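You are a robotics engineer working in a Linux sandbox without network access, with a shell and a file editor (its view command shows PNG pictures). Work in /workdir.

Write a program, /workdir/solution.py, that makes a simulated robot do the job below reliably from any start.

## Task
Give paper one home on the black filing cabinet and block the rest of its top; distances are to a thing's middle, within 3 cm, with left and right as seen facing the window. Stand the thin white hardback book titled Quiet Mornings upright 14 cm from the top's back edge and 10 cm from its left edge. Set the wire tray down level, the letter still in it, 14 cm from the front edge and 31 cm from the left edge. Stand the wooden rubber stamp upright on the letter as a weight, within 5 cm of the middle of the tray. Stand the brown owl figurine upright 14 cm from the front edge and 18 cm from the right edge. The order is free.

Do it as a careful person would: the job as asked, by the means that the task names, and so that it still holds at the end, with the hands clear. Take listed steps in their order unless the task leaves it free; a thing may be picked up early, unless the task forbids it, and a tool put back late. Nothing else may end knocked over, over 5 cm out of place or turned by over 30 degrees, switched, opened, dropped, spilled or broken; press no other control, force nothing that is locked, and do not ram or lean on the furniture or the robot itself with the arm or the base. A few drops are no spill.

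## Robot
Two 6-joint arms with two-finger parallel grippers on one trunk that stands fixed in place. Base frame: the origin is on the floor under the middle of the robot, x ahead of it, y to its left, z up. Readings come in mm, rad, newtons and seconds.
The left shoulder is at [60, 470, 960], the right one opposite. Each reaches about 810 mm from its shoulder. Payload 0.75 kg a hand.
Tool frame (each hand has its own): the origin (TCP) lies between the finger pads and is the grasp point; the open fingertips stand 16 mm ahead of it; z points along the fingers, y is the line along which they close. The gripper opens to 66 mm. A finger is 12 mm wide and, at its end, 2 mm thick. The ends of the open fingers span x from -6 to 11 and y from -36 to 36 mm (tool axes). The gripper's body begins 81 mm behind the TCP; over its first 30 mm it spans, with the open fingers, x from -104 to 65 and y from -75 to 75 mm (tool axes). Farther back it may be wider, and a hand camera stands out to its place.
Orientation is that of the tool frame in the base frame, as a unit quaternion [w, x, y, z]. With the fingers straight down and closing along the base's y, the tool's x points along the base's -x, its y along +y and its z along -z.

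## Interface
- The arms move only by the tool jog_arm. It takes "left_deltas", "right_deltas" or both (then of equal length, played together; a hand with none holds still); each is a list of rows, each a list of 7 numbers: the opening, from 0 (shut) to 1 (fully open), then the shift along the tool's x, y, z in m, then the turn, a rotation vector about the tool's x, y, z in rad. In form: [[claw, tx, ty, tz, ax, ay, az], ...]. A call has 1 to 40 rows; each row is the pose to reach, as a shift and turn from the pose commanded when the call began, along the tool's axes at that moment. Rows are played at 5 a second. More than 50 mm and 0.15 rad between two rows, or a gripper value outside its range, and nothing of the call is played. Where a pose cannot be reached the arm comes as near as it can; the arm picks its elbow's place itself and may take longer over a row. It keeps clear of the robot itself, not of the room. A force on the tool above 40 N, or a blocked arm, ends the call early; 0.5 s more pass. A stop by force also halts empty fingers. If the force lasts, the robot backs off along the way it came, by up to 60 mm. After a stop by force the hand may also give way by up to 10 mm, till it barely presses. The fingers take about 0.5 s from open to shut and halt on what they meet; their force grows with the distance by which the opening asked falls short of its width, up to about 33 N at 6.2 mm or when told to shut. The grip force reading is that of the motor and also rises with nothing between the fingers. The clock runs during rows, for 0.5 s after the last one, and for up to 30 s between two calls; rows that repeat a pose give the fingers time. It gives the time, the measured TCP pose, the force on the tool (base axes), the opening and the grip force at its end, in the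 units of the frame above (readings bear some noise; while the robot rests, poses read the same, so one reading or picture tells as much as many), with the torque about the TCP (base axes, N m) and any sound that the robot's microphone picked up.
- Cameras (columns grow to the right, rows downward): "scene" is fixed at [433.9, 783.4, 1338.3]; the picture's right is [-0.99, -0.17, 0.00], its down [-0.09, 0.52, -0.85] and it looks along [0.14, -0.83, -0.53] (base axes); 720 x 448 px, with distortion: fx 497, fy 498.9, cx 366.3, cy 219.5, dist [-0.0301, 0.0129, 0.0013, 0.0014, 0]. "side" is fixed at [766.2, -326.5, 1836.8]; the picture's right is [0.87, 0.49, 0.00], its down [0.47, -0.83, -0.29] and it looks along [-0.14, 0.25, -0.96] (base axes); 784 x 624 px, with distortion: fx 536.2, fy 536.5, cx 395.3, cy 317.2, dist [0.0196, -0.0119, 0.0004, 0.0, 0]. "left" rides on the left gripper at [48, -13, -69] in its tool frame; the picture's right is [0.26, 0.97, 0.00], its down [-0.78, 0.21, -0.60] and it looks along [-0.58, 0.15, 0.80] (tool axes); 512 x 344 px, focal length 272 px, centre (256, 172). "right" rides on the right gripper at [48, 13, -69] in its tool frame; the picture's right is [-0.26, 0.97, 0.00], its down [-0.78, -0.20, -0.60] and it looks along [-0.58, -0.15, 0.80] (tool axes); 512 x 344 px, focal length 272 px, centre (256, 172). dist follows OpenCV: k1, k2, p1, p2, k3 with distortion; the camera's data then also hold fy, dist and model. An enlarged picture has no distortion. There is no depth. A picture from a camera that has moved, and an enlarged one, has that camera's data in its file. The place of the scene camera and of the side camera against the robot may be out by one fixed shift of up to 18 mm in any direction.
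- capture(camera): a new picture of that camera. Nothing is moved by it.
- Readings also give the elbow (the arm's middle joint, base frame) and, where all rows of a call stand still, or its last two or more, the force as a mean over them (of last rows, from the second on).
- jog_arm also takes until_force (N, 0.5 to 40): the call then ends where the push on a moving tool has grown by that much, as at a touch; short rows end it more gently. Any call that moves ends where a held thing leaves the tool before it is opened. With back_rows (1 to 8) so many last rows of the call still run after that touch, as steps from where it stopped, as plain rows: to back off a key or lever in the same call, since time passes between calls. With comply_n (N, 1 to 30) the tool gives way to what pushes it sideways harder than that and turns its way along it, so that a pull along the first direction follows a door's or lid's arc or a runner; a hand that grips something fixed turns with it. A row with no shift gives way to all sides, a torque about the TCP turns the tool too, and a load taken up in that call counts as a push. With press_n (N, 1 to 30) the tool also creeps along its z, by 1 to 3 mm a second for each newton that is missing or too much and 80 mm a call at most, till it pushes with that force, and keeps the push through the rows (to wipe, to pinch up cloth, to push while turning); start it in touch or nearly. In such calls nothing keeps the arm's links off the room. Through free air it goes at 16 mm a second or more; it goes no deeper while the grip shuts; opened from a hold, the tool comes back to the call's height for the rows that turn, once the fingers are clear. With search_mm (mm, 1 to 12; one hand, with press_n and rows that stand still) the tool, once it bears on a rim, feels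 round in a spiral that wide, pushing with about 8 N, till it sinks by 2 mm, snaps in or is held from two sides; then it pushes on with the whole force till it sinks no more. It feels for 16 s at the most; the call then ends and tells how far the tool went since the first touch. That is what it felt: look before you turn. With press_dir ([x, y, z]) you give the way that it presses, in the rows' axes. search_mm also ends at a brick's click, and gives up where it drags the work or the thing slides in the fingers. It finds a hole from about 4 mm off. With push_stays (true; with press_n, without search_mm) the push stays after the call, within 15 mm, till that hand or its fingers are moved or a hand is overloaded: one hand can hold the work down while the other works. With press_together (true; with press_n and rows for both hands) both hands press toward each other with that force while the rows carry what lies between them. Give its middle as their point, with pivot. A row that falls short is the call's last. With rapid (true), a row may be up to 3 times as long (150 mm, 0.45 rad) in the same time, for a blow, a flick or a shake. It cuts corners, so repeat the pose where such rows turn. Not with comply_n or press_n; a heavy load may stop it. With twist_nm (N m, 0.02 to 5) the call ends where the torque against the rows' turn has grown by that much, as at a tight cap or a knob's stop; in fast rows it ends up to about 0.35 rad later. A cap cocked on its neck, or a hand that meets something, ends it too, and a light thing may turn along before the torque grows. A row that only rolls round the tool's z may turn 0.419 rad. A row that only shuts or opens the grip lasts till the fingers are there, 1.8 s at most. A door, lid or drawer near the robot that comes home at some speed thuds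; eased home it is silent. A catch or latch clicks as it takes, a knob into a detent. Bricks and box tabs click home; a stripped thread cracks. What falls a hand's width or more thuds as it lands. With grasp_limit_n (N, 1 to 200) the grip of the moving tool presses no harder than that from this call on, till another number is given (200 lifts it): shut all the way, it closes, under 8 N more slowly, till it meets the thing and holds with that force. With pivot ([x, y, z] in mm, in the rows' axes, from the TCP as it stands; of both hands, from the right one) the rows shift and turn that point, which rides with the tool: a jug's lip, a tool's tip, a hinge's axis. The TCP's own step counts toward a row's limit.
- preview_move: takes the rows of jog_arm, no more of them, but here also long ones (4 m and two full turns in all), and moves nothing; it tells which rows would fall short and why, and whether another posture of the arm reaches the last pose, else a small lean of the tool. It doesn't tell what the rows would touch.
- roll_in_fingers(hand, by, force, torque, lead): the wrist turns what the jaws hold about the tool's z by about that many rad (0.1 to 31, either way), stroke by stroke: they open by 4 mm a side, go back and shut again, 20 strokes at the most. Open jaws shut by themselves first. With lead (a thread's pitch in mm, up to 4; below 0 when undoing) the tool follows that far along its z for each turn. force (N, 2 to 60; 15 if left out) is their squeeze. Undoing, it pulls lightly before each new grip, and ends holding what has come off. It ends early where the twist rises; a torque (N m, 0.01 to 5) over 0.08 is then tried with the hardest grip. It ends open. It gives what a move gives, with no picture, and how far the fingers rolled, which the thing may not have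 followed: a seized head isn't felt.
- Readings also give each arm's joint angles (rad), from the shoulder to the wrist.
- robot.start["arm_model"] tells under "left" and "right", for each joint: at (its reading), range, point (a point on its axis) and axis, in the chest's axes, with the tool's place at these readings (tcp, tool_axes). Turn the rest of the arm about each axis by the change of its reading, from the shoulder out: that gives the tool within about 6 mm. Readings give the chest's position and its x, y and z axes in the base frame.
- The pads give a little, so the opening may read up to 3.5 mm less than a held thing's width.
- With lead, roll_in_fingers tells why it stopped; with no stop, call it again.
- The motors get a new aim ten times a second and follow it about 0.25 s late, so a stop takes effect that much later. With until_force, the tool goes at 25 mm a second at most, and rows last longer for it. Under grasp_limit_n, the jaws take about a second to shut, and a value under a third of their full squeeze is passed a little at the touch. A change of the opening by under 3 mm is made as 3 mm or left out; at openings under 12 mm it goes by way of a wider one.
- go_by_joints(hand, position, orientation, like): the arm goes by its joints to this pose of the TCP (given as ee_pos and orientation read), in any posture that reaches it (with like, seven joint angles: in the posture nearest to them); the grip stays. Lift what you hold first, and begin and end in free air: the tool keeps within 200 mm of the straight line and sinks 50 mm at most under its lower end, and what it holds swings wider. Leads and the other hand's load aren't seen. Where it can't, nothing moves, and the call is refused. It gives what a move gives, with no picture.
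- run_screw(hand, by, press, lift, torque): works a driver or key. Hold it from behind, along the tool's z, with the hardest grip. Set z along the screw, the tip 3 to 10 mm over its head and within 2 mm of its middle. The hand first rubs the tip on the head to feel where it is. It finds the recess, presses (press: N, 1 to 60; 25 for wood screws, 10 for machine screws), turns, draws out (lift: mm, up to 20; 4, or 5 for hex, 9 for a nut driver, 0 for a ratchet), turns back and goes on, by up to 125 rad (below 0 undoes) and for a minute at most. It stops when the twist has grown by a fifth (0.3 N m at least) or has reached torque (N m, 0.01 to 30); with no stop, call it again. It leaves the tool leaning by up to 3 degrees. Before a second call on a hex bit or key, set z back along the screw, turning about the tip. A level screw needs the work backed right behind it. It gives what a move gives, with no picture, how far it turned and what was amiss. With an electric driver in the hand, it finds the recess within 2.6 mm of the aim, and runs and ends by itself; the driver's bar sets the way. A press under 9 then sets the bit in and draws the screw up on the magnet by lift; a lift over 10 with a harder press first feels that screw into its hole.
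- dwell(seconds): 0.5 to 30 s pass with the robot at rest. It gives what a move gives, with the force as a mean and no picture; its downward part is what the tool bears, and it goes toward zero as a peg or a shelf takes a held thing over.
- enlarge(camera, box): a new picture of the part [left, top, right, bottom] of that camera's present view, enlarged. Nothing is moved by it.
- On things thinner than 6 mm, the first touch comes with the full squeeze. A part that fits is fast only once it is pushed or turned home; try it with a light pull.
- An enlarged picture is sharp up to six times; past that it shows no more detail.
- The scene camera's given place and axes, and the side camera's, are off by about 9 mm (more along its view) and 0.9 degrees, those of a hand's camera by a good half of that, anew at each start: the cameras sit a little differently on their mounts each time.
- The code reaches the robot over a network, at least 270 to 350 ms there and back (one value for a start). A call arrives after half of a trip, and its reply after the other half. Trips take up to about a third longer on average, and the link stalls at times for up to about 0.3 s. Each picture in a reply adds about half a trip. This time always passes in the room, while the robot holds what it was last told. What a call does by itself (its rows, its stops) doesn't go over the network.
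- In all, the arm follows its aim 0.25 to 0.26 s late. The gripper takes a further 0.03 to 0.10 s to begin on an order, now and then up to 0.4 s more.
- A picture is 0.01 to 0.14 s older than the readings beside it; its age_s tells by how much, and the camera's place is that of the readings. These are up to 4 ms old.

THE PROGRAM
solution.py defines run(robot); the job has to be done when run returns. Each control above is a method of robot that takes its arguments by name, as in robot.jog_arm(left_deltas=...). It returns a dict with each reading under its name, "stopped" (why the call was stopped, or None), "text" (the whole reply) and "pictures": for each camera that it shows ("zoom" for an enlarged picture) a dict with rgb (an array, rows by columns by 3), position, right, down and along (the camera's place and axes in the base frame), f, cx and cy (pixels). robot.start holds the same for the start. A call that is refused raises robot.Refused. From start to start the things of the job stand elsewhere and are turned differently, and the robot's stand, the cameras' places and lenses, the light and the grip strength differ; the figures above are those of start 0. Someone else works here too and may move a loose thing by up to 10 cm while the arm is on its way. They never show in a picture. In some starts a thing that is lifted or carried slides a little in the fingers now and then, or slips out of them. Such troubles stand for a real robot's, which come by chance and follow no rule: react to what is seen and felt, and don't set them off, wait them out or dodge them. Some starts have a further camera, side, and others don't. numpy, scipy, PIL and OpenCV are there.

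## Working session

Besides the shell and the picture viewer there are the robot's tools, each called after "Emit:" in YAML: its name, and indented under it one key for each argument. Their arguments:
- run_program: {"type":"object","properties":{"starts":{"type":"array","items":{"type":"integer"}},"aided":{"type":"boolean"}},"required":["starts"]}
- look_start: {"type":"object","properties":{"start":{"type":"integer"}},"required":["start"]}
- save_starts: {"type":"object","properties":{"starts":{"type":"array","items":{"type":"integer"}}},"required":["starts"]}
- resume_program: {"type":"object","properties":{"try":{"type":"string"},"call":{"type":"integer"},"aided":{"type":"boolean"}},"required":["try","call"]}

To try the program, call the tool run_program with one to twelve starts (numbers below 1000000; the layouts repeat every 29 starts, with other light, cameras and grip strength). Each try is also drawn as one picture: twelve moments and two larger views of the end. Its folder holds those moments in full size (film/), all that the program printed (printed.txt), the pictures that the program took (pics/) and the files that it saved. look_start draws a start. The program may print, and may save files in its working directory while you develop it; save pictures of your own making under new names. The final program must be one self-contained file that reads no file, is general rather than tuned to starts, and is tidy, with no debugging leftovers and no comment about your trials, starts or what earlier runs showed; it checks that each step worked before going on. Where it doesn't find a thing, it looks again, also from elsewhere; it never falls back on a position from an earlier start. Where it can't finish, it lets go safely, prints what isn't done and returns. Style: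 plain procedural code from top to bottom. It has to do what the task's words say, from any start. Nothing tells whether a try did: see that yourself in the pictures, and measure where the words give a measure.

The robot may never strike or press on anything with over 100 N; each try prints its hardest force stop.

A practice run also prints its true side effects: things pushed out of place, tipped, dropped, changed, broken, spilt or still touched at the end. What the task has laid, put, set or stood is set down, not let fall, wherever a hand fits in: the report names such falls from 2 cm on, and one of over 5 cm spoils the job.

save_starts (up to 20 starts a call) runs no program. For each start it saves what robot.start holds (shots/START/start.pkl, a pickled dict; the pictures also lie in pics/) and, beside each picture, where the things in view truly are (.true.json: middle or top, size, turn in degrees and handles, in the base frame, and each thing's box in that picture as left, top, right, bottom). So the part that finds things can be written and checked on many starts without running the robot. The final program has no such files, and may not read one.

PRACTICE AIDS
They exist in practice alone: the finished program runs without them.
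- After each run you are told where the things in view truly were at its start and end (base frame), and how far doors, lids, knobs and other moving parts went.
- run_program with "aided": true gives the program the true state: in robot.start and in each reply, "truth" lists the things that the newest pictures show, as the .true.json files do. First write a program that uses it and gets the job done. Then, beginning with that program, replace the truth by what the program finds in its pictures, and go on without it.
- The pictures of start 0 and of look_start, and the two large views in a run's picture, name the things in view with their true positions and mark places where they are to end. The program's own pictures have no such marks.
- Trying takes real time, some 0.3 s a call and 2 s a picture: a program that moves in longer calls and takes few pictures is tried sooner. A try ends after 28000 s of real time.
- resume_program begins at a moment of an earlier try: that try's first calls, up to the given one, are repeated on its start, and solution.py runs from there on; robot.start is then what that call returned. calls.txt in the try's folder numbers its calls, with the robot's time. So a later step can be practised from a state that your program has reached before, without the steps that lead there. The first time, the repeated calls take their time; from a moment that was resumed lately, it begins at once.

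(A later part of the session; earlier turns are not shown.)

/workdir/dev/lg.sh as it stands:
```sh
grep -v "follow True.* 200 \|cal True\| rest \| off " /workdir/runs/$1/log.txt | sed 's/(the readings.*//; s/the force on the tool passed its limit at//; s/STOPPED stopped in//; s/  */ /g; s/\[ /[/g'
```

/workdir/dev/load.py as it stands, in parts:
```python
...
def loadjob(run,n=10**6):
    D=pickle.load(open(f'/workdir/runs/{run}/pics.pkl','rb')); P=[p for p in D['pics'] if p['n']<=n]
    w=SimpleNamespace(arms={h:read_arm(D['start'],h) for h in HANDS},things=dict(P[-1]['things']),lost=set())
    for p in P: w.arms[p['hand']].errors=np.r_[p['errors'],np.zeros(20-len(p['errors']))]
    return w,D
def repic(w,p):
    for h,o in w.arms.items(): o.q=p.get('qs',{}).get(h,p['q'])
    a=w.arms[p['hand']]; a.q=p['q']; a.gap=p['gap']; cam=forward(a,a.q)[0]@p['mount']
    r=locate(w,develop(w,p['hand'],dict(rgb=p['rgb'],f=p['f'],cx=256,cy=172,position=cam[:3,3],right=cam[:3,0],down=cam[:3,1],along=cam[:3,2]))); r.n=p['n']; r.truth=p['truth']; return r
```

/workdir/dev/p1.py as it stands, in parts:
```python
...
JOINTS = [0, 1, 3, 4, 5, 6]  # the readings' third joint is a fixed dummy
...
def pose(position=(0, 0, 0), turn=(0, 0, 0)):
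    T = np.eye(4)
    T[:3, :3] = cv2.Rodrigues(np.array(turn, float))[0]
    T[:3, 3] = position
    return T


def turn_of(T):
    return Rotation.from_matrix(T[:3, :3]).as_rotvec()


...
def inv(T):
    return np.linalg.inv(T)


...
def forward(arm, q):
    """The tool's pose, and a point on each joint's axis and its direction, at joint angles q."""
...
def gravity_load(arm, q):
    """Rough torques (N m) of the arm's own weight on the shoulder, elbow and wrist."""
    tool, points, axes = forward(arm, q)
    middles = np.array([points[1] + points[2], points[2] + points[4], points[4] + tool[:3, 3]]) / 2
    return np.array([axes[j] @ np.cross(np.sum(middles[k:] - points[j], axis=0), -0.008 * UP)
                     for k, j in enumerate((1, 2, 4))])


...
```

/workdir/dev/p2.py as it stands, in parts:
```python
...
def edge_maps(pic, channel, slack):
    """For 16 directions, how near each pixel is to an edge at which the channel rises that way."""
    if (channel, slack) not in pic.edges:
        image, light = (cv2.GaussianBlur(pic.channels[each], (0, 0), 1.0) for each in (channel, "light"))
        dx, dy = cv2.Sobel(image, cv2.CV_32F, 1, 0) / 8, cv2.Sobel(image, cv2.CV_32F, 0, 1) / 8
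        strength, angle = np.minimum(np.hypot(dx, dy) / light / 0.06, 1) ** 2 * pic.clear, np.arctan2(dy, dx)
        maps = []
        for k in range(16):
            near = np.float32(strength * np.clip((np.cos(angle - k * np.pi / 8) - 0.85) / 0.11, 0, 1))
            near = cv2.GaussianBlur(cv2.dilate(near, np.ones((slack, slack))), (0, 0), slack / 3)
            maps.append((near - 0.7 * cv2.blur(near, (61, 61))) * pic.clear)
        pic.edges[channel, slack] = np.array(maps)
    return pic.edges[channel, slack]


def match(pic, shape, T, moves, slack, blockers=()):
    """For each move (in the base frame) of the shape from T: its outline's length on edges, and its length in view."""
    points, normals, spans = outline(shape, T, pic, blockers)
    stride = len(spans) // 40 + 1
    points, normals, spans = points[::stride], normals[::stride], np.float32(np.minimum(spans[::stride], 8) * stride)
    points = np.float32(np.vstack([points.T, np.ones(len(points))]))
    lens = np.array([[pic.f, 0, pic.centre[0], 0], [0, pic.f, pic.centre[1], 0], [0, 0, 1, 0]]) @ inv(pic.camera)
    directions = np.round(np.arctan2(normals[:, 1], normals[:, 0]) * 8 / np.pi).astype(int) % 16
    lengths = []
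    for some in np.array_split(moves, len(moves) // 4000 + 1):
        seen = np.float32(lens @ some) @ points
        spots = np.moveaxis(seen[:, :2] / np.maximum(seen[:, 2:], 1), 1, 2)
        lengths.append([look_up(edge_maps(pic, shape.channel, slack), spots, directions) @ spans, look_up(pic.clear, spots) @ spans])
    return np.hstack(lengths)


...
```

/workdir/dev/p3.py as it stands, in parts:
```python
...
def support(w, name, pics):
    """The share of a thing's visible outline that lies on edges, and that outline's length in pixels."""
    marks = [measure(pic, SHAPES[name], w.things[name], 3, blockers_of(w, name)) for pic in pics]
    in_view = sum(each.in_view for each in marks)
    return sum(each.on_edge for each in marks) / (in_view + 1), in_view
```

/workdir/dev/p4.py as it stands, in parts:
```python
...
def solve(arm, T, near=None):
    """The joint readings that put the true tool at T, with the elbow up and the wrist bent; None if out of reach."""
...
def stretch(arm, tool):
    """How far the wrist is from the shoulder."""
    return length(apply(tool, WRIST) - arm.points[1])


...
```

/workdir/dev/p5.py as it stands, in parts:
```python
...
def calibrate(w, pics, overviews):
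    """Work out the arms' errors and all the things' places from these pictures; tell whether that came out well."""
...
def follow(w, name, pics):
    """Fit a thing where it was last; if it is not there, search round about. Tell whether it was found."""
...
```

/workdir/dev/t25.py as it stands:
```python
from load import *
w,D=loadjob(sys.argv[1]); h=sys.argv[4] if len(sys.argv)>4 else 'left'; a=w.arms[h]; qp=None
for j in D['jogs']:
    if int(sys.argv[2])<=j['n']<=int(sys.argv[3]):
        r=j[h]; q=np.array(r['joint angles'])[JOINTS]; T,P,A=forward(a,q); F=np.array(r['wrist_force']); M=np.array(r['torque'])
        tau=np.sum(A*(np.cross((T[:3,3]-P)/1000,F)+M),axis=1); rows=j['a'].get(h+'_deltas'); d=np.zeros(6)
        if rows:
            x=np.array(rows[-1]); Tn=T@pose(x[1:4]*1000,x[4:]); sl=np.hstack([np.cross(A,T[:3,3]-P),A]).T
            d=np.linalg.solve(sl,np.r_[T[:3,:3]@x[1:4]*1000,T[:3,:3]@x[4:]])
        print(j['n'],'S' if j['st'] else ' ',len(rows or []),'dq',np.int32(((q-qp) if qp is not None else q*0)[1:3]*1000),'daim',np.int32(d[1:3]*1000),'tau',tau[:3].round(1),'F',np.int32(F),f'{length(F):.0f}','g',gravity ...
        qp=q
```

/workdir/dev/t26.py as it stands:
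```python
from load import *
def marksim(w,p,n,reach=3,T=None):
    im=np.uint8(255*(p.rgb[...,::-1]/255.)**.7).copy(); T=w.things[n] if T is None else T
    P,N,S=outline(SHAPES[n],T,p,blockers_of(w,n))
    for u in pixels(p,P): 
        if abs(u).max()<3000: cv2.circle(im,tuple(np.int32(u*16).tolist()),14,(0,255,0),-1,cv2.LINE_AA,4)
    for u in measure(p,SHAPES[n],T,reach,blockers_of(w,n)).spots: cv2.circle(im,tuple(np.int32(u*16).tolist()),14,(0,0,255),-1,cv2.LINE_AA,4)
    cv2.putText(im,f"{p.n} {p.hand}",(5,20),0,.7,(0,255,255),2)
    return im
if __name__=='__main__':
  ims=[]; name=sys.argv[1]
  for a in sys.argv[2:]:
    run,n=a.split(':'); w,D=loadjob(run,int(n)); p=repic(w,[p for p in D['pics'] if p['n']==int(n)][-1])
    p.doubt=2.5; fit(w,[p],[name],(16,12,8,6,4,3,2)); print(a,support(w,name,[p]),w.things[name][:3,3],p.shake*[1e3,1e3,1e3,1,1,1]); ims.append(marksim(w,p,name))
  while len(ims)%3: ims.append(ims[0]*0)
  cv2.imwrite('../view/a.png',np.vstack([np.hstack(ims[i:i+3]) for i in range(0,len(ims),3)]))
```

Emit:
run_program:
  starts: [0,3,12,13,16,26]
  aided: true

```text
start 0: the program ran to its end; ended at 869 s after 344 calls; force stops 24, the hardest at 40 N; side effects: none; picture: runs/017_start0/film.png
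truly, at the start (base frame, mm): hardback book middle [733.0, 129.0, 903.0], turned -90.0 degrees; filing cabinet top top [640.0, -45.0, 780.0], turned -90.0 degrees; wire letter tray middle [530.0, -272.0, 818.0], turned -89.0 degrees; rubber stamp middle [505.0, 204.0, 819.0], turned -36.0 degrees; wire letter tray top [530.0, -271.0, 784.0], turned -89.0 degrees; owl figurine middle [720.0, -368.0, 831.0], turned -86.0 degrees; letter middle [527.0, -271.0, 784.0], its own corners [[421.0, -413.0, 784.0], [637.0, -409.0, 784.0], [632.0, -130.0, 785.0], [417.0, -134.0, 784.0]], 100% lying open
truly, at the end (base frame, mm): hardback book middle [752.0, 249.0, 903.0], turned -72.0 degrees; filing cabinet top top [640.0, -45.0, 780.0], turned -90.0 degrees; wire letter tray middle [531.0, 41.0, 818.0], turned -91.0 degrees; rubber stamp middle [536.0, 36.0, 823.0], turned -52.0 degrees; wire letter tray top [531.0, 41.0, 784.0], turned -91.0 degrees; owl figurine middle [526.0, -258.0, 831.0], turned -91.0 degrees
truly, parts that move: sixth blind slat turns from 0 (shut) to 85 (open) degrees: 0 at the start, 0 to 0 on the way, 0 at the end; fifth blind slat turns from 0 (shut) to 85 (open) degrees: 0 at the start, 0 to 0 on the way, 0 at the end; seventh blind slat turns from 0 (shut) to 85 (open) degrees: 0 at the start, 0 to 0 on the way, 0 at the end; fourth blind slat turns from 0 (shut) to 85 (open) degrees: 0 at the start, 0 to 0 on the way, 0 at the end; eighth blind slat turns from 0 (shut) to 85 (open) degrees: 0 at the start, 0 to 0 on the way, 0 at the end; upper file drawer slides from 0 (shut) to 360 (open) mm: 0 at the start, 0 to 0 on the way, 0 at the end; third blind slat turns from 0 (shut) to 85 (open) degrees: 0 at the start, 0 to 0 on the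 way, 0 at the end; second blind slat turns from 0 (shut) to 85 (open) degrees: 0 at the start, 0 to 0 on the way, 0 at the end
The book: an arm was stopped in row 7 (left hand): the force
The book: an arm was stopped in row 6 (left hand): the force
The owl: it was not where it had been seen
not done: [] {'letter'}

start 3: the program ran to its end; ended at 688 s after 255 calls; force stops 1, the hardest at 40 N; side effects: none; picture: runs/017_start3/film.png
truly, at the start (base frame, mm): hardback book middle [683.0, 179.0, 903.0], turned -90.0 degrees; filing cabinet top top [590.0, 5.0, 780.0], turned -90.0 degrees; wire letter tray middle [429.0, -252.0, 818.0], turned -89.0 degrees; rubber stamp middle [569.0, 338.0, 819.0], turned 130.0 degrees; wire letter tray top [429.0, -251.0, 784.0], turned -89.0 degrees; owl figurine middle [783.0, -222.0, 831.0], turned 69.0 degrees; letter middle [426.0, -251.0, 784.0], its own corners [[320.0, -392.0, 784.0], [536.0, -389.0, 784.0], [532.0, -110.0, 785.0], [316.0, -113.0, 784.0]], 100% lying open
truly, at the end (base frame, mm): hardback book middle [703.0, 303.0, 903.0], turned -73.0 degrees; filing cabinet top top [590.0, 5.0, 780.0], turned -90.0 degrees; wire letter tray middle [482.0, 90.0, 818.0], turned -90.0 degrees; rubber stamp middle [478.0, 91.0, 823.0], turned 144.0 degrees; wire letter tray top [482.0, 90.0, 784.0], turned -90.0 degrees; owl figurine middle [783.0, -222.0, 831.0], turned 69.0 degrees
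truly, parts that move: seventh blind slat turns from 0 (shut) to 85 (open) degrees: 0 at the start, 0 to 0 on the way, 0 at the end; eighth blind slat turns from 0 (shut) to 85 (open) degrees: 0 at the start, 0 to 0 on the way, 0 at the end; sixth blind slat turns from 0 (shut) to 85 (open) degrees: 0 at the start, 0 to 0 on the way, 0 at the end; ninth blind slat turns from 0 (shut) to 85 (open) degrees: 0 at the start, 0 to 0 on the way, 0 at the end; fifth blind slat turns from 0 (shut) to 85 (open) degrees: 0 at the start, 0 to 0 on the way, 0 at the end; fourth blind slat turns from 0 (shut) to 85 (open) degrees: 0 at the start, 0 to 0 on the way, 0 at the end; third blind slat turns from 0 (shut) to 85 (open) degrees: 0 at the start, 0 to 0 on the way, 0 at the end; second blind slat turns from 0 (shut) to 85 (open) degrees: 0 at the start, 0 to 0 on the way, 0 at the end
The owl: the right hand cannot reach along its way
The owl: the right hand cannot reach along its way
The owl: the right hand cannot reach along its way
The owl: the right hand cannot reach along its way
not done: ['owl'] set()

start 12: the program ran to its end; ended at 588 s after 246 calls; force stops 10, the hardest at 40 N; side effects: none; picture: runs/017_start12/film.png
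truly, at the start (base frame, mm): hardback book middle [683.0, 79.0, 903.0], turned -90.0 degrees; filing cabinet top top [590.0, -95.0, 780.0], turned -90.0 degrees; wire letter tray middle [445.0, -245.0, 818.0], turned -89.0 degrees; rubber stamp middle [514.0, 162.0, 819.0], turned 92.0 degrees; wire letter tray top [445.0, -244.0, 784.0], turned -89.0 degrees; owl figurine middle [791.0, -320.0, 831.0], turned -15.0 degrees; mouse wheel middle [400.0, 612.0, 803.0], turned to 0.0 degrees (shut 0.0, open 360.0); computer mouse middle [377.0, 619.0, 796.0], turned -106.0 degrees; mouse mat middle [343.0, 642.0, 784.0], turned -90.0 degrees; pad plus key middle [363.0, 830.0, 795.0], slid to -0.0 (shut 0.0, open 1.0); pad minus key middle [384.0, 830.0, 795.0], slid to -0.0 (shut 0.0, open 1.0); drinking glass middle [546.0, 696.0, 840.0], turned -90.0 degrees; pad star key middle [405.0, 831.0, 795.0], slid to -0.0 (shut 0.0, open 1.0); pad slash key middle [427.0, 832.0, 795.0], slid to -0.0 (shut 0.0, open 1.0); pad equals key middle [362.0, 849.0, 795.0], slid to -0.0 (shut 0.0, open 1.0); pad three key middle [383.0, 850.0, 795.0], slid to -0.0 (shut 0.0, open 1.0)
truly, at the end (base frame, mm): hardback book middle [710.0, 196.0, 903.0], turned -71.0 degrees; filing cabinet top top [590.0, -95.0, 780.0], turned -90.0 degrees; wire letter tray middle [478.0, -5.0, 818.0], turned -90.0 degrees; rubber stamp middle [475.0, -6.0, 823.0], turned 75.0 degrees; wire letter tray top [478.0, -5.0, 784.0], turned -90.0 degrees; owl figurine middle [476.0, -309.0, 831.0], turned -5.0 degrees
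truly, parts that move: mouse wheel turns from 0 (shut) to 360 (open) degrees: 0 at the start, 0 to 0 on the way, 0 at the end; pad plus key slides from 0 (shut) to 1 (open) mm: -0 at the start, -0 to -0 on the way, -0 at the end; pad minus key slides from 0 (shut) to 1 (open) mm: -0 at the start, -0 to -0 on the way, -0 at the end; pad star key slides from 0 (shut) to 1 (open) mm: -0 at the start, -0 to -0 on the way, -0 at the end; pad slash key slides from 0 (shut) to 1 (open) mm: -0 at the start, -0 to -0 on the way, -0 at the end; pad equals key slides from 0 (shut) to 1 (open) mm: -0 at the start, -0 to -0 on the way, -0 at the end; pad three key slides from 0 (shut) to 1 (open) mm: -0 at the start, -0 to -0 on the way, -0 at the end; seventh blind slat turns from 0 (shut) to 85 (open) degrees: 0 at the start, 0 to 0 on the way, 0 at the end
not done: [] {'letter'}

start 13: the program ran to its end; ended at 593 s after 239 calls; force stops 9, the hardest at 40 N; side effects: none; picture: runs/017_start13/film.png
truly, at the start (base frame, mm): hardback book middle [733.0, 179.0, 903.0], turned -90.0 degrees; filing cabinet top top [640.0, 5.0, 780.0], turned -90.0 degrees; wire letter tray middle [528.0, -261.0, 818.0], turned -89.0 degrees; rubber stamp middle [438.0, 308.0, 819.0], turned -126.0 degrees; wire letter tray top [528.0, -260.0, 784.0], turned -89.0 degrees; owl figurine middle [779.0, -221.0, 831.0], turned -8.0 degrees; letter middle [525.0, -260.0, 784.0], its own corners [[419.0, -401.0, 784.0], [635.0, -398.0, 784.0], [631.0, -119.0, 785.0], [415.0, -122.0, 784.0]], 100% lying open
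truly, at the end (base frame, mm): hardback book middle [757.0, 298.0, 903.0], turned -76.0 degrees; filing cabinet top top [640.0, 5.0, 780.0], turned -90.0 degrees; wire letter tray middle [529.0, 90.0, 818.0], turned -89.0 degrees; rubber stamp middle [525.0, 90.0, 823.0], turned -110.0 degrees; wire letter tray top [529.0, 90.0, 784.0], turned -89.0 degrees; owl figurine middle [792.0, -125.0, 831.0], turned -8.0 degrees
truly, parts that move: sixth blind slat turns from 0 (shut) to 85 (open) degrees: 0 at the start, 0 to 0 on the way, 0 at the end; fifth blind slat turns from 0 (shut) to 85 (open) degrees: 0 at the start, 0 to 0 on the way, 0 at the end; seventh blind slat turns from 0 (shut) to 85 (open) degrees: 0 at the start, 0 to 0 on the way, 0 at the end; fourth blind slat turns from 0 (shut) to 85 (open) degrees: 0 at the start, 0 to 0 on the way, 0 at the end; eighth blind slat turns from 0 (shut) to 85 (open) degrees: 0 at the start, 0 to 0 on the way, 0 at the end; upper file drawer slides from 0 (shut) to 360 (open) mm: 0 at the start, 0 to 0 on the way, 0 at the end; third blind slat turns from 0 (shut) to 85 (open) degrees: 0 at the start, 0 to 0 on the way, 0 at the end; second blind slat turns from 0 (shut) to 85 (open) degrees: 0 at the start, 0 to 0 on the way, 0 at the end
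The owl: it was not where it had been seen
The owl: no hand can reach it
The owl: no hand can reach it
The owl: no hand can reach it
not done: ['owl'] set()

start 16: the program ran to its end; ended at 528 s after 220 calls; force stops 11, the hardest at 40 N; side effects: none; picture: runs/017_start16/film.png
truly, at the start (base frame, mm): hardback book middle [683.0, 129.0, 903.0], turned -90.0 degrees; filing cabinet top top [590.0, -45.0, 780.0], turned -90.0 degrees; wire letter tray middle [448.0, -301.0, 818.0], turned -89.0 degrees; rubber stamp middle [365.0, 279.0, 819.0], turned 95.0 degrees; wire letter tray top [448.0, -300.0, 784.0], turned -89.0 degrees; owl figurine middle [801.0, -284.0, 831.0], turned 143.0 degrees; letter middle [445.0, -300.0, 784.0], its own corners [[339.0, -441.0, 784.0], [555.0, -438.0, 784.0], [550.0, -159.0, 785.0], [335.0, -163.0, 784.0]], 100% lying open
truly, at the end (base frame, mm): hardback book middle [705.0, 252.0, 903.0], turned -71.0 degrees; filing cabinet top top [590.0, -45.0, 780.0], turned -90.0 degrees; wire letter tray middle [481.0, 40.0, 818.0], turned -90.0 degrees; rubber stamp middle [474.0, 43.0, 823.0], turned 103.0 degrees; wire letter tray top [480.0, 41.0, 784.0], turned -90.0 degrees; owl figurine middle [476.0, -259.0, 831.0], turned 133.0 degrees
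truly, parts that move: seventh blind slat turns from 0 (shut) to 85 (open) degrees: 0 at the start, 0 to 0 on the way, 0 at the end; eighth blind slat turns from 0 (shut) to 85 (open) degrees: 0 at the start, 0 to 0 on the way, 0 at the end; sixth blind slat turns from 0 (shut) to 85 (open) degrees: 0 at the start, 0 to 0 on the way, 0 at the end; ninth blind slat turns from 0 (shut) to 85 (open) degrees: 0 at the start, 0 to 0 on the way, 0 at the end; fifth blind slat turns from 0 (shut) to 85 (open) degrees: 0 at the start, 0 to 0 on the way, 0 at the end; tenth blind slat turns from 0 (shut) to 85 (open) degrees: 0 at the start, 0 to 0 on the way, 0 at the end; fourth blind slat turns from 0 (shut) to 85 (open) degrees: 0 at the start, 0 to 0 on the way, 0 at the end; third blind slat turns from 0 (shut) to 85 (open) degrees: 0 at the start, 0 to 0 on the way, 0 at the end
not done: [] set()

start 26: the program did not end by itself; ended at 41 s after 25 calls; force stops 0; side effects: none; picture: runs/017_start26/film.png
truly, at the start (base frame, mm): hardback book middle [683.0, 79.0, 903.0], turned -90.0 degrees; filing cabinet top top [590.0, -95.0, 780.0], turned -90.0 degrees; wire letter tray middle [485.0, -265.0, 818.0], turned -89.0 degrees; rubber stamp middle [371.0, 237.0, 819.0], turned 35.0 degrees; wire letter tray top [485.0, -264.0, 784.0], turned -89.0 degrees; owl figurine middle [807.0, -362.0, 831.0], turned -164.0 degrees; letter middle [482.0, -264.0, 784.0], its own corners [[376.0, -405.0, 784.0], [592.0, -402.0, 784.0], [588.0, -123.0, 785.0], [372.0, -126.0, 784.0]], 100% lying open
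truly, at the end (base frame, mm): hardback book middle [683.0, 79.0, 903.0], turned -90.0 degrees; filing cabinet top top [590.0, -95.0, 780.0], turned -90.0 degrees; wire letter tray middle [485.0, -265.0, 818.0], turned -89.0 degrees; rubber stamp middle [371.0, 237.0, 819.0], turned 35.0 degrees; wire letter tray top [485.0, -264.0, 784.0], turned -89.0 degrees; owl figurine middle [807.0, -362.0, 831.0], turned -164.0 degrees
truly, parts that move: seventh blind slat turns from 0 (shut) to 85 (open) degrees: 0 at the start, 0 to 0 on the way, 0 at the end; eighth blind slat turns from 0 (shut) to 85 (open) degrees: 0 at the start, 0 to 0 on the way, 0 at the end; sixth blind slat turns from 0 (shut) to 85 (open) degrees: 0 at the start, 0 to 0 on the way, 0 at the end; ninth blind slat turns from 0 (shut) to 85 (open) degrees: 0 at the start, 0 to 0 on the way, 0 at the end; fifth blind slat turns from 0 (shut) to 85 (open) degrees: 0 at the start, 0 to 0 on the way, 0 at the end; fourth blind slat turns from 0 (shut) to 85 (open) degrees: 0 at the start, 0 to 0 on the way, 0 at the end; third blind slat turns from 0 (shut) to 85 (open) degrees: 0 at the start, 0 to 0 on the way, 0 at the end; second blind slat turns from 0 (shut) to 85 (open) degrees: 0 at the start, 0 to 0 on the way, 0 at the end
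```

```bash
cd /workdir/runs; ls -la 017_start26; cat 017_start26/printed.txt | tail; tail -3 017_start26/calls.txt | cut -c1-200; cat 017_start26/log.txt; free -m; ls -la --time-style=full-iso 017_start*/log.txt 017_start*/film.png; dmesg 2>/dev/null | tail -3; cat /sys/fs/cgroup/memory.max /sys/fs/cgroup/memory.peak /sys/fs/cgroup/memory.events 2>/dev/null
```

```text
total 1364
drwxr-xr-x  4 agent agent    4096 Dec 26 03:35 .
drwxr-xr-x 45 agent agent    4096 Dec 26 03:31 ..
-rw-r--r--  1 agent agent     437 Jan  1  1970 calls.txt
drwxr-xr-x  2 agent agent    4096 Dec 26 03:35 film
-rw-r--r--  1 agent agent 1315494 Jan  1  1970 film.png
-rw-r--r--  1 agent agent       0 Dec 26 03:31 log.txt
drwxr-xr-x  2 agent agent    4096 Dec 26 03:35 pics
-rw-r--r--  1 agent agent       0 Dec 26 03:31 printed.txt
-rw-r--r--  1 agent agent   55855 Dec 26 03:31 solution.py
23 39.7 s jog_arm
24 40.0 s capture
25 40.4 s capture
               total        used        free      shared  buff/cache   available
Mem:            3984         347        3299          13         563        3637
Swap:              0           0           0
-rw-r--r-- 1 agent agent 1584151 1970-01-01 00:00:00.000000000 +0000 017_start0/film.png
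-rw-r--r-- 1 agent agent   21343 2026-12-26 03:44:54.414298703 +0000 017_start0/log.txt
-rw-r--r-- 1 agent agent 1593755 1970-01-01 00:00:00.000000000 +0000 017_start12/film.png
-rw-r--r-- 1 agent agent   14569 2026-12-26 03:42:03.098290513 +0000 017_start12/log.txt
-rw-r--r-- 1 agent agent 1503284 1970-01-01 00:00:00.000000000 +0000 017_start13/film.png
-rw-r--r-- 1 agent agent   14014 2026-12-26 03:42:03.430290529 +0000 017_start13/log.txt
-rw-r--r-- 1 agent agent 1504219 1970-01-01 00:00:00.000000000 +0000 017_start16/film.png
-rw-r--r-- 1 agent agent   13204 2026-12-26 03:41:21.530288526 +0000 017_start16/log.txt
-rw-r--r-- 1 agent agent 1315494 1970-01-01 00:00:00.000000000 +0000 017_start26/film.png
-rw-r--r-- 1 agent agent       0 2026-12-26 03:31:07.318259163 +0000 017_start26/log.txt
-rw-r--r-- 1 agent agent 1509867 1970-01-01 00:00:00.000000000 +0000 017_start3/film.png
-rw-r--r-- 1 agent agent   13754 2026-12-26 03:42:36.470292109 +0000 017_start3/log.txt
```

```bash
cd /workdir/runs; grep "owl" 017_start13/log.txt | grep -v PRINT| tail -9| cut -c1-190; echo; grep "owl" 017_start0/log.txt | grep "close\|plan\|follow"| tail -8| cut -c1-190;  echo; sh ../dev/lg.sh 017_start3 | sed -n '/plan owl/,$p' | head -12| cut -c1-190; ls 017_start13/film
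```

```text
[123 298s] follow True owl 200 [ 785.3 -216.5  780. ] 0.4 0.97 666 @123 [ 779 -221  831] yaw -8.0 z [780 882] tilt 0
[162 404s] follow True owl 200 [ 784.5 -216.3  780. ] 0.4 0.97 675 @162 [ 779 -221  831] yaw -8.0 z [780 882] tilt 0
[200 499s] follow True owl 200 [ 785.5 -216.2  780. ] 0.4 0.96 659 @200 [ 779 -221  831] yaw -8.0 z [780 882] tilt 0
[200 499s] plan owl [ 529.8 -207.7  780. ] {'right': [0.86, 0.16, -0.48]}
[203 513s] close False owl [ 805.9 -194.9  780. ] 0.4 tilt 0.0 0.02 471 [-0.8 -0.5  0.2] [ 0.9  1.4 -0.7] @203 [ 792 -125  831] yaw -8.0 z [780 882] tilt 0
[212 531s] follow True owl 200 [ 796.6 -120.2  780. ] 0.0 0.94 745 @212 [ 792 -125  831] yaw -8.0 z [780 882] tilt 0
[221 552s] follow True owl 200 [ 797.1 -120.3  780. ] 0.0 0.93 763 @221 [ 792 -125  831] yaw -8.0 z [780 882] tilt 0
[230 571s] follow True owl 200 [ 797.  -120.2  780. ] 0.0 0.91 764 @230 [ 792 -125  831] yaw -8.0 z [780 882] tilt 0
[239 591s] follow True owl 200 [ 796.8 -120.4  780. ] 0.0 0.93 758 @239 [ 792 -125  831] yaw -8.0 z [780 882] tilt 0

[283 732s] follow True owl 200 [ 724.6 -369.9  780. ] -0.1 0.90 547 @283 [ 720 -368  831] yaw -86.0 z [780 882] tilt 0
[283 732s] plan owl [ 528.7 -261.1  780. ] {'right': [0.82, -0.12, -0.56]}
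[286 740s] close False owl [ 733.7 -369.5  780. ] -0.1 tilt 0.0 0.10 468 [-1.4 -0.7  0.3] [ 1.1  0.9 -0.5] @286 [ 782 -358  831] yaw -85.0 z [780 882] tilt 0
[295 759s] follow True owl 200 [ 788.  -359.7  780. ] 0.0 0.97 590 @295 [ 782 -358  831] yaw -85.0 z [780 882] tilt 0
[295 759s] plan owl [ 528.7 -261.1  780. ] {'right': [0.87, -0.13, -0.48]}
[298 770s] close True owl [ 789.3 -361.   780. ] 0.0 tilt 0.0 0.82 493 [-1.1 -0.9  0. ] [0.5 1.4 2.8] @298 [ 782 -358  831] yaw -85.0 z [780 882] tilt 0
[302 779s] close True owl [ 788.5 -361.1  780. ] 0.0 tilt 0.0 0.93 522 [-1.1 -0.8  0.7] [1.  1.8 2.6] @302 [ 782 -358  831] yaw -85.0 z [780 882] tilt 0
[344 868s] follow True owl 200 [ 529.1 -258.3  780. ] -7.5 0.98 268 @344 [ 526 -258  831] yaw -91.0 z [780 882] tilt 0

[182 448s] plan owl [479.1 -204.5 780. ] {'right': [0.95, 0.18, -0.25]}
[186 469s] close True owl [791.8 -216.1 780. ] 0.6 tilt 0.0 0.67 420 [-0.3 -0.6 0.4] [2.3 -1.6 -2.4] @186 [783 -222 831] yaw 69.0 z [780 882] tilt 0
[187 473s] glide [-2. 0.4 -2.1]
[187 473s] PRINT The owl: the right hand cannot reach along its way
[197 498s] plan owl [479.1 -204.5 780. ] {'right': [0.95, 0.18, -0.25]}
[201 521s] close True owl [791.3 -216.1 780. ] 0.6 tilt 0.0 0.57 421 [0. -0.8 0.4] [1.9 -1.4 -1.5] @201 [783 -222 831] yaw 69.0 z [780 882] tilt 0
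[202 525s] glide [1.2 -1.2 2.4]
[203 530s] glide [0.2 -1.9 -4.7]
[206 534s] open owl r [789.3 -215. 858.2] gap 65.9 F [5 0 -5] @206 [783 -222 831] yaw 69.0 z [780 882] tilt 0
[207 539s] glide [0.6 0.4 4.2]
[207 539s] PRINT The owl: the right hand cannot reach along its way
[217 565s] plan owl [479.1 -204.5 780. ] {'right': [0.95, 0.18, -0.25]}
00_0s.png
01_23s.png
02_50s.png
03_77s.png
04_99s.png
05_155s.png
06_195s.png
07_246s.png
08_314s.png
09_391s.png
10_487s.png
11_593s.png
```

```bash
cd /workdir/runs; sh ../dev/lg.sh 017_start0 | sed -n '/plan book/,/plan tray/p' | grep -v glide | sed 's/ yaw.*//' | cut -c1-130 | head -60; cd ../dev; python t25.py 017_start0 66 80
```

```text
[58 124s] plan book [759.7 248.5 780. ] {'left': [0.98, -0.0, -0.2]}
[61 158s] close True book [737.3 129. 780. ] -1.6 tilt 0.0 0.95 318 [0.7 0.4 -1. ] @61 [733 129 903]
[64 167s] close True book [738.9 130.2 780. ] 0.6 tilt 0.0 0.97 278 [0.7 0.2 -1.6] @64 [733 129 903]
[66 173s] shut book l [701.5 130. 945.2] gap 21.8 F [-6 6 0] @66 [733 128 903]
[68 178s] row 7 (left hand): 40 N 
[70 182s] row 4 (left hand): 40 N 
[72 186s] row 7 (left hand): 40 N 
[74 190s] row 5 (left hand): 40 N 
[76 194s] row 7 (left hand): 40 N 
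[78 198s] row 5 (left hand): 40 N 
[80 203s] row 7 (left hand): 40 N 
[82 208s] row 7 (left hand): 40 N 
[89 222s] open book l [702.1 130.5 942.2] gap 66.1 F [-9 4 4] @89 [734 129 903]
[90 228s] PRINT The book: an arm was stopped in row 7 (left hand): 40 N 
[100 254s] plan book [759.7 248.5 780. ] {'left': [0.98, -0.01, -0.2]}
[103 284s] close True book [738.1 128.4 780. ] -2.1 tilt 0.0 0.98 320 [0.7 0.3 -1.1] @103 [734 129 903]
[106 293s] close True book [740.5 129.8 780. ] 0.6 tilt 0.0 0.96 274 [0.7 0.5 -1.5] @106 [734 129 903]
[108 299s] shut book l [703.3 129.9 945.6] gap 21.8 F [7 -4 0] @108 [734 128 903]
[111 303s] way book l [704.4 129.9 949.4] gap 21.8 F [16 -9 -22] @111 [735 128 908]
[112 306s] row 5 (left hand): 40 N 
[115 311s] way book l [705.3 128.9 955.6] gap 21.8 F [17 -13 -20] @115 [736 127 914]
[117 315s] way book l [711.9 148.8 956.5] gap 21.8 F [13 -9 -20] @117 [742 148 915]
[118 317s] row 3 (left hand): 40 N 
[120 321s] row 5 (left hand): 40 N 
[122 326s] row 5 (left hand): 40 N 
[124 329s] row 5 (left hand): 40 N 
[126 333s] row 4 (left hand): 40 N 
[128 337s] row 5 (left hand): 40 N 
[130 341s] row 5 (left hand): 40 N 
[132 345s] row 6 (left hand): 40 N 
[138 357s] open book l [711.8 167.1 943.8] gap 65.7 F [1 0 4] @138 [742 167 903]
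[139 363s] PRINT The book: an arm was stopped in row 6 (left hand): 40 N 
[149 389s] plan book [759.7 248.5 780. ] {'left': [0.98, 0.07, -0.2]}
[152 417s] close True book [746.7 167.1 780. ] 2.6 tilt 0.0 0.92 309 [0.4 0.5 -1.2] @152 [742 167 903]
[156 428s] close True book [746.8 168. 780. ] 2.6 tilt 0.0 0.95 258 [0.6 0.5 -1.4] @156 [742 167 903]
[158 434s] shut book l [713. 166.8 953.8] gap 21.8 F [2 0 0] @158 [742 166 903]
[161 438s] way book l [713.1 167.2 955.9] gap 21.8 F [24 -17 -22] @161 [742 167 904]
[163 442s] way book l [713. 167.2 956.1] gap 21.8 F [21 -15 -25] @163 [742 167 905]
[164 444s] row 4 (left hand): 40 N 
[166 449s] row 8 (left hand): 40 N 
[168 453s] row 6 (left hand): 40 N 
[171 458s] way book l [713.9 166.3 962.7] gap 21.8 F [24 -14 -18] @171 [744 166 912]
[173 461s] way book l [715.1 165.6 969.3] gap 21.8 F [22 -14 -20] @173 [745 165 918]
[174 464s] row 3 (left hand): 40 N 
[177 468s] way book l [717.6 182.5 969.2] gap 21.8 F [1 -2 -6] @177 [748 185 917]
[179 472s] way book l [721. 203.1 971.3] gap 21.8 F [13 -9 -8] @179 [751 206 919]
[181 476s] way book l [722.1 221.9 970.4] gap 21.8 F [-3 2 -5] @181 [751 228 918]
[183 480s] way book l [722.9 240.5 966.1] gap 21.8 F [2 -1 0] @183 [751 249 914]
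[188 490s] down book l [723.9 241.3 954.1] gap 21.8 F [0 0 4] @188 [752 249 903]
[191 496s] open book l [723.5 241.5 951.5] gap 65.7 F [-3 2 3] @191 [752 249 903]
[202 527s] plan tray [529.3 38.9 780. ] {'left': [0.49, -0.56, -0.67], 'right': [0.0, 0.0, -1.0]}
66   6 dq [0 0] daim [0 0] tau [-2.1  0.4  1.6] F [-6  6  0] 9 g [9.5 4. ] z 944 st 558
67   4 dq [ 0 -3] daim [-26  -8] tau [-0.8  6.   4.2] F [-2  2 -8] 9 g [9.5 4. ] z 945 st 559
68 S 7 dq [ -2 -14] daim [-61  -6] tau [-0.7  0.5  1.2] F [-4  3  0] 6 g [9.5 4. ] z 948 st 560
69   4 dq [0 1] daim [-26  -9] tau [-0.7  3.9  3.4] F [-5  4 -5] 9 g [9.5 4. ] z 948 st 560
70 S 7 dq [ 0 11] daim [-59  29] tau [-1.  -0.2  0.6] F [-3  3  0] 5 g [9.5 4. ] z 945 st 559
71   4 dq [ 0 -2] daim [-27  -8] tau [0.1 5.2 3.5] F [-1  0 -7] 7 g [9.5 4. ] z 946 st 559
72 S 7 dq [-2 -2] daim [-58  12] tau [-0.8 -0.4  0.4] F [-3  3  0] 5 g [9.5 4. ] z 946 st 559
73   4 dq [ 0 -1] daim [-26  -9] tau [-0.8  5.5  4.5] F [-7  5 -7] 12 g [9.5 4. ] z 946 st 559
74 S 8 dq [0 1] daim [-58  23] tau [-0.   0.9  1.1] F [-3  1 -1] 4 g [9.5 4. ] z 946 st 559
75   4 dq [0 0] daim [-26  -9] tau [-1.5  4.9  3.7] F [-2  4 -6] 8 g [9.5 4. ] z 946 st 559
76 S 7 dq [-2 -1] daim [-56  18] tau [-0.6  0.8  1.2] F [-3  3  0] 5 g [9.5 4. ] z 947 st 559
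77   4 dq [0 0] daim [-27  -7] tau [0.6 4.4 2. ] F [ 5 -3 -6] 8 g [9.5 4. ] z 948 st 559
78 S 7 dq [0 1] daim [-54  19] tau [-0.6 -0.6  0.6] F [-5  4  0] 7 g [9.5 4. ] z 946 st 559
79   4 dq [ 0 -1] daim [-26  -8] tau [-1.4  5.7  4.6] F [-5  5 -7] 11 g [9.5 4. ] z 946 st 559
80 S 8 dq [-1  1] daim [-55  22] tau [-1.3  1.   2. ] F [-7  6 -1] 10 g [9.5 4. ] z 947 st 559
```

```bash
cd /workdir/dev; cat > t29.py <<'E'
from load import *
def ik(a,T,q):
    q=q.copy()
    for _ in range(30):
        t,P,A=forward(a,q); e=np.r_[(T-t)[:3,3]/300,turn_of(T@inv(t))]; J=np.hstack([np.cross(A,t[:3,3]-P)/300,A]).T
        q+=np.linalg.solve(J.T@J+1e-7*np.eye(6),J.T@e)
    return q
def series(run,h):
    w,D=loadjob(run); a=w.arms[h]; q=np.array(D['start'][h+'_joint angles'])[JOINTS]; aimT=forward(a,q)[0]; R=[]
    for j in D['jogs']:
        r=j[h]; q=np.array(r['joint angles'])[JOINTS]; T,P,A=forward(a,q); rows=j['a'].get(h+'_deltas')
        if rows: x=np.array(rows[-1]); aimT=aimT@pose(x[1:4]*1000,x[4:])
        if j['st'] and rows: aimT=T
        R.append(dict(n=j['n'],q=q,e=ik(a,aimT,q)-q,F=np.array(r['wrist_force']),M=np.array(r['torque']),J=np.hstack([np.cross(A,T[:3,3]-P)/1000,A]).T,st=j['st'],moved=bool(rows),T=T,gap=r['opening'],g=gravity_load(a,q),s=stretch(a,T)))
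    return R
if __name__=='__main__':
  for r in series(sys.argv[1],sys.argv[4] if len(sys.argv)>4 else 'left'):
    if int(sys.argv[2])<=r['n']<=int(sys.argv[3]) and r['moved']: print(r['n'],'S' if r['st'] else ' ','e',np.int32(r['e']*1000),'JtW',(r['J'].T@np.r_[r['F'],r['M']]).round(1),'F',np.int32(r['F']),'M',r['M'].round(1),f"{r['s']:.0f}")
E
python t29.py 017_start0 150 192
```

```text
150   e [ 3 19 -1  8  3 -2] JtW [-0.3 -3.  -2.5 -0.8  0.2  0.1] F [ 2 -1  5] M [0.  0.1 0.4] 492
151   e [ 5 22  0  6  4  3] JtW [ 0.5 -3.1 -2.6 -0.8  0.4  0.1] F [ 1 -2  5] M [ 0.  -0.1  0.3] 475
153   e [  0 -15  -1   9   2  -1] JtW [ 2.8  4.  -1.3 -0.6 -2.4  0.1] F [ 12 -13  -6] M [ 0.  -0.1  0.4] 467
154   e [ -3  17 -10   8   5  -7] JtW [-2.2 -2.1  2.1  0.5  2.9 -0.1] F [-20  12   3] M [ 0.1 -0.2  0.3] 554
155   e [ -2 -26   1   1  12  -1] JtW [ 1.1  4.5  1.7  0.3 -1.5 -0.1] F [ 6 -4 -6] M [-0.   0.1 -0.4] 555
157   e [  0  -3   2  13   9 -13] JtW [ 1.2  0.4 -1.8 -0.4 -1.5  0.1] F [12 -7  0] M [-0.1  0.  -0. ] 555
158   e [ 2 -3  0  6  7 -6] JtW [ 0.  -0.4 -0.6 -0.2 -0.4 -0. ] F [2 0 0] M [-0.   0.  -0.2] 554
159   e [  0 -25  -9   0  11  -6] JtW [ 1.1  4.7  1.3  0.5 -2.   0.1] F [10 -5 -6] M [-0.2  0.3 -0.3] 555
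160   e [ -2 -81 -17  18   4 -26] JtW [ 3.9 15.3  5.1  1.2 -4.3  0. ] F [ 24 -17 -22] M [ 0.1 -0.3  0.2] 555
162   e [  -2 -101  -11   -2    3   -4] JtW [ 3.5 17.9  7.3  1.8 -4.1 -0. ] F [ 21 -15 -25] M [0.1 0.  0.2] 556
164 S e [0 0 0 0 0 0] JtW [ 0.1  0.2 -0.4 -0.1 -0.3 -0.1] F [ 3 -1  0] M [0.1 0.1 0. ] 557
165   e [  0 -24 -12 -21   3  15] JtW [-1.4  5.   4.9  1.4  0.8  0.1] F [-10   7  -6] M [-0.2  0.2 -0.2] 557
166 S e [0 0 0 0 0 0] JtW [-0.6  0.3  0.2 -0.   0.2 -0.1] F [0 0 0] M [0.2 0.  0.1] 557
167   e [  0 -26 -12  -7   3  -2] JtW [-1.2  5.3  4.2  1.2  0.1  0. ] F [-4  4 -7] M [-0.1  0.3 -0.3] 557
168 S e [0 0 0 0 0 0] JtW [-0.8  0.6  0.8  0.2  0.5 -0.1] F [-2  2  0] M [0.1 0.  0.1] 557
169   e [  0 -24 -12 -10   3   4] JtW [-1.2  4.8  3.8  1.1  0.1  0.1] F [-4  4 -6] M [-0.2  0.2 -0.4] 557
170   e [  0 -69  -1 -13   1   8] JtW [ 2.7 13.   4.   1.1 -4.2  0.1] F [ 24 -14 -18] M [-0.2  0.3 -0.3] 557
172   e [  0 -77  -6 -11  -1   8] JtW [ 2.8 14.5  5.3  1.2 -3.8 -0.1] F [ 22 -14 -20] M [0.2 0.  0.1] 558
174 S e [0 0 0 0 0 0] JtW [ 1.2  1.6  0.2 -0.1 -0.9 -0.1] F [ 4 -4 -2] M [0.1 0.1 0. ] 558
175   e [  0 -24  -6 -13   3  14] JtW [-0.8  4.8  3.9  1.1  0.1  0. ] F [-5  4 -6] M [-0.1  0.3 -0.3] 558
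176   e [ -3 -21  -2  -7   9   5] JtW [ 1.2  4.7  2.5  0.6 -1.1 -0.1] F [ 1 -2 -6] M [-0.   0.1 -0.4] 558
178   e [ -2 -27  -6   0   9  -1] JtW [ 3.   6.3  1.5  0.4 -2.9 -0.1] F [13 -9 -8] M [-0.   0.2 -0.3] 558
180   e [ -2 -15  -5  -4   9   3] JtW [-0.5  3.5  2.8  1.  -0.   0. ] F [-3  2 -5] M [-0.2  0.2 -0.4] 558
182   e [-3  6  0 -1  8  3] JtW [ 0.5  0.  -0.3 -0.1 -0.8 -0.1] F [ 2 -1  0] M [-0.1  0.2 -0.4] 557
184   e [ -2   5   2 -16   6   8] JtW [ 0.  -0.1  0.5  0.4  0.1  0.1] F [-3  1  0] M [-0.3  0.3 -0.3] 557
185   e [ -2   7   3 -16   7  11] JtW [ 0.4 -0.8 -0.4  0.1 -0.3  0.1] F [0 0 1] M [-0.3  0.3 -0.3] 557
186   e [ -2  13   5 -12   6  13] JtW [-0.7 -2.6 -0.5  0.1  0.8  0.1] F [-6  3  4] M [-0.3  0.4 -0.2] 557
187   e [-2 19  7 -7  5 14] JtW [ 0.3 -3.  -1.8 -0.4 -0.2 -0. ] F [0 0 4] M [-0.2  0.5 -0.2] 557
189   e [ 0 12  8  8 -2  9] JtW [-0.7 -2.4 -1.  -0.5  0.6 -0.1] F [-2  1  3] M [ 0.1  0.  -0. ] 557
190   e [ 0 10  6  1 -1  2] JtW [-0.5 -2.1 -0.7 -0.1  0.4  0.1] F [-3  2  3] M [-0.2  0.1 -0.3] 557
192   e [  4 -22   1  19   2  -6] JtW [ 2.   3.4 -1.7 -1.  -3.3 -0.1] F [ 16 -10  -5] M [ 0.   0.1 -0.4] 486
```

```bash
cd /workdir/dev; cat > t30.py <<'E'
from t29 import *
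for run in ['017_start0','017_start12','017_start3']:
    R=[r for r in series(run,'left') if not r['st']]
    for lam in (0,.003,.01):
        A=np.vstack([np.linalg.solve(r['J'][:3]@r['J'][:3].T+lam*np.eye(3),r['J'][:3])*-r['e'] for r in R]); b=np.hstack([r['F'] for r in R])
        K=np.linalg.lstsq(A,b,rcond=None)[0]; print(run,lam,K.round(0),np.std(A@K-b).round(2),np.std(b).round(1))
r=[r for r in series('017_start0','left') if r['n']==160][0]
print(np.linalg.pinv(r['J'][:3].T).T.round(2))
E
python t30.py; for s in 3 12 13 16; do echo $s; python t29.py 017_start$s $(grep -m1 "shut book" ../runs/017_start$s/log.txt | sed 's/^\[\([0-9]*\).*/\1/' | awk '{print $1, $1+26}') | awk '{printf "%s%s ", $1, ($2=="S"?"S":"")} !/ S /{match($0,/e \[[^]]*\]/); split(substr($0,RSTART+3,RLENGTH-4),a," "); match($0,/F \[[^]]*\]/); split(substr($0,RSTART+3,RLENGTH-4),f," "); printf "(%s %s F%.0f) ", a[2],a[3],sqrt(f[1]^2+f[2]^2+f[3]^2)}'; echo; done
```

```text
017_start0 0 [    204.     130.     127.     397.     206. -129321.] 6.55 8.5
017_start0 0.003 [    216.     141.     137.     411.     227. -170773.] 6.54 8.5
017_start0 0.01 [    238.     164.     159.     435.     271. -260007.] 6.54 8.5
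017_start12 0 [    113.     121.     263.     166.     247. -375046.] 7.24 8.9
017_start12 0.003 [    119.     129.     275.     175.     264. -387518.] 7.23 8.9
017_start12 0.01 [    130.     144.     302.     193.     300. -413728.] 7.22 8.9
017_start3 0 [     28.     161.     475.     104.     178. -158371.] 6.12 9.1
017_start3 0.003 [     27.     168.     504.     106.     190. -164574.] 6.12 9.1
017_start3 0.01 [     26.     183.     570.     110.     218. -178097.] 6.15 9.1
[[-1.54 -0.79  0.09]
 [ 2.58 -1.05 -1.26]
 [-4.32  1.8  -0.18]
 [-1.15  0.51 -0.04]
 [-3.28  1.68  0.43]
 [-0.    0.    0.  ]]
3
69 (-11 0 F1) 70 (-34 -12 F8) 71 (-87 -12 F26) 73S 74 (-22 -7 F12) 75 (-48 7 F27) 77 (-45 3 F22) 79 (-44 0 F26) 81 (-36 -7 F12) 83 (10 3 F2) 85 (6 -9 F20) 87 (7 0 F8) 88 (11 3 F7) 89 (17 5 F6) 90 (24 7 F8) 92 (17 7 F5) 93 (17 8 F3) 95 (-21 11 F18) 
12
68 (-28 -2 F4) 69 (-53 -10 F7) 70 (-113 -6 F29) 72S 73 (-24 -11 F6) 74S 75 (-24 1 F14) 76S 77 (-24 -7 F13) 78S 79 (-26 -10 F8) 80S 81 (-26 -11 F6) 82S 83 (-24 -11 F9) 84 (-69 -13 F27) 86 (-81 -5 F25) 88S 89 (-24 -9 F16) 90 (-52 -4 F19) 92 (-57 -9 F25) 94 (2 -1 F0) 
13
66 (-16 5 F0) 67 (-41 -7 F7) 68 (-101 -1 F32) 70S 71 (-24 -12 F13) 72 (-73 -7 F26) 74 (-80 -7 F36) 76S 77 (-26 -12 F9) 78S 79 (-24 -9 F10) 80S 81 (-24 -10 F11) 82S 83 (-24 -8 F13) 84S 85 (-24 -10 F14) 86S 87 (-24 -12 F9) 88S 89 (-24 -10 F7) 90 (-78 0 F34) 92 (-97 -8 F34) 
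16
33 (-19 3 F3) 34 (-43 -7 F17) 35 (-101 -6 F38) 37S 38 (-23 -11 F12) 39 (-72 -5 F28) 41S 42 (-23 -11 F12) 43 (-61 -9 F25) 45S 46 (-23 -9 F9) 47S 48 (-23 -11 F7) 49S 50 (-23 -8 F5) 51S 52 (-23 -7 F10) 53 (-73 -6 F22) 55 (-83 -4 F34) 57S 58 (-23 -6 F13) 59 (-61 1 F36) 
```

```bash
cd /workdir/dev; cat > t31.py <<'E'
from load import *
import resource
w,D=loadjob(sys.argv[1]); P=D['pics']; pics=[repic(w,p) for p in P[:16]]; D=None;P=None; print(resource.getrusage(0).ru_maxrss//1000); t=time.time()
print(calibrate(w,pics,pics[8:]),{n:(T[:3,3].round(0).tolist(),round(support(w,n,pics)[0],2)) for n,T in w.things.items()},time.time()-t,resource.getrusage(0).ru_maxrss//1000)
E
python t31.py 017_start12; python - <<'E'
s=open('p2.py').read()
s=s.replace('''        pic.edges[channel, slack] = np.array(maps)
''','''        pic.edges = {(channel, slack): np.int8(100 * np.array(maps))}
''').replace("directions) @ spans, look_up","directions) @ spans / 100, look_up")
open('p2.py','w').write(s)
E
python t31.py 017_start12
cat > t32.py <<'E'
from t26 import *
ims=[]
for run in sys.argv[1:]:
    w,D=loadjob(run); pics=[repic(w,p) for p in D['pics'][-6:]]
    b=dict(w.things); print(run,follow(w,'tray',pics),support(w,'letter',pics),[round(support(w,'letter',[p])[0],2) for p in pics],(inv(w.things['tray'])@w.things['letter'])[:3,3],(inv(b['tray'])@b['letter'])[:3,3],D['pics'][-1]['truth']['letter']['centre'],D['pics'][-1]['truth']['letter']['n'],D['pics'][-1]['truth']['wire letter tray']['centre'])
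    ims+=[marksim(w,p,'letter') for p in pics]
cv2.imwrite('../view/a.png',np.vstack([np.hstack(ims[i:i+3]) for i in range(0,6,3)]))
E
python t32.py 017_start12 017_start0 017_start16
```

```text
188
True {'letter': ([449.0, -245.0, 786.0], np.float64(1.0)), 'book': ([692.0, 78.0, 780.0], np.float64(0.87)), 'tray': ([452.0, -245.0, 780.0], np.float64(0.93)), 'cabinet': ([597.0, -96.0, 780.0], np.float64(0.67)), 'owl': ([799.0, -325.0, 780.0], np.float64(0.99)), 'stamp': ([524.0, 161.0, 780.0], np.float64(0.97))} 22.60861301422119 713
188
True {'letter': ([449.0, -245.0, 786.0], np.float64(1.0)), 'book': ([692.0, 78.0, 780.0], np.float64(0.87)), 'tray': ([452.0, -245.0, 780.0], np.float64(0.93)), 'cabinet': ([597.0, -96.0, 780.0], np.float64(0.67)), 'owl': ([799.0, -325.0, 780.0], np.float64(0.99)), 'stamp': ([524.0, 161.0, 780.0], np.float64(0.97))} 22.20888876914978 255
017_start12 True (np.float64(0.6727217159982212), np.float64(2578.4999053262704)) [np.float64(0.52), np.float64(0.71), np.float64(0.7), np.float64(0.7), np.float64(0.71), np.float64(0.71)] [17.72 -0.68  6.07] [18.37 -0.62  5.78] [476.0, -5.0, 784.0] 237 [478.0, -5.0, 818.0]
017_start0 True (np.float64(0.7228167811080656), np.float64(2569.7350344710194)) [np.float64(0.72), np.float64(0.72), np.float64(0.72), np.float64(0.72), np.float64(0.73), np.float64(0.73)] [-17.01 -18.21   5.86] [-16.98 -18.27   5.73] [541.0, 22.0, 784.0] 338 [531.0, 41.0, 818.0]
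017_start16 True (np.float64(0.992591170585044), np.float64(2449.0649996488864)) [np.float64(1.0), np.float64(0.97), np.float64(1.0), np.float64(1.0), np.float64(1.0), np.float64(0.99)] [-1.22  1.14  6.67] [-1.28  1.3   6.7 ] [479.0, 42.0, 784.0] 214 [481.0, 40.0, 818.0]
```

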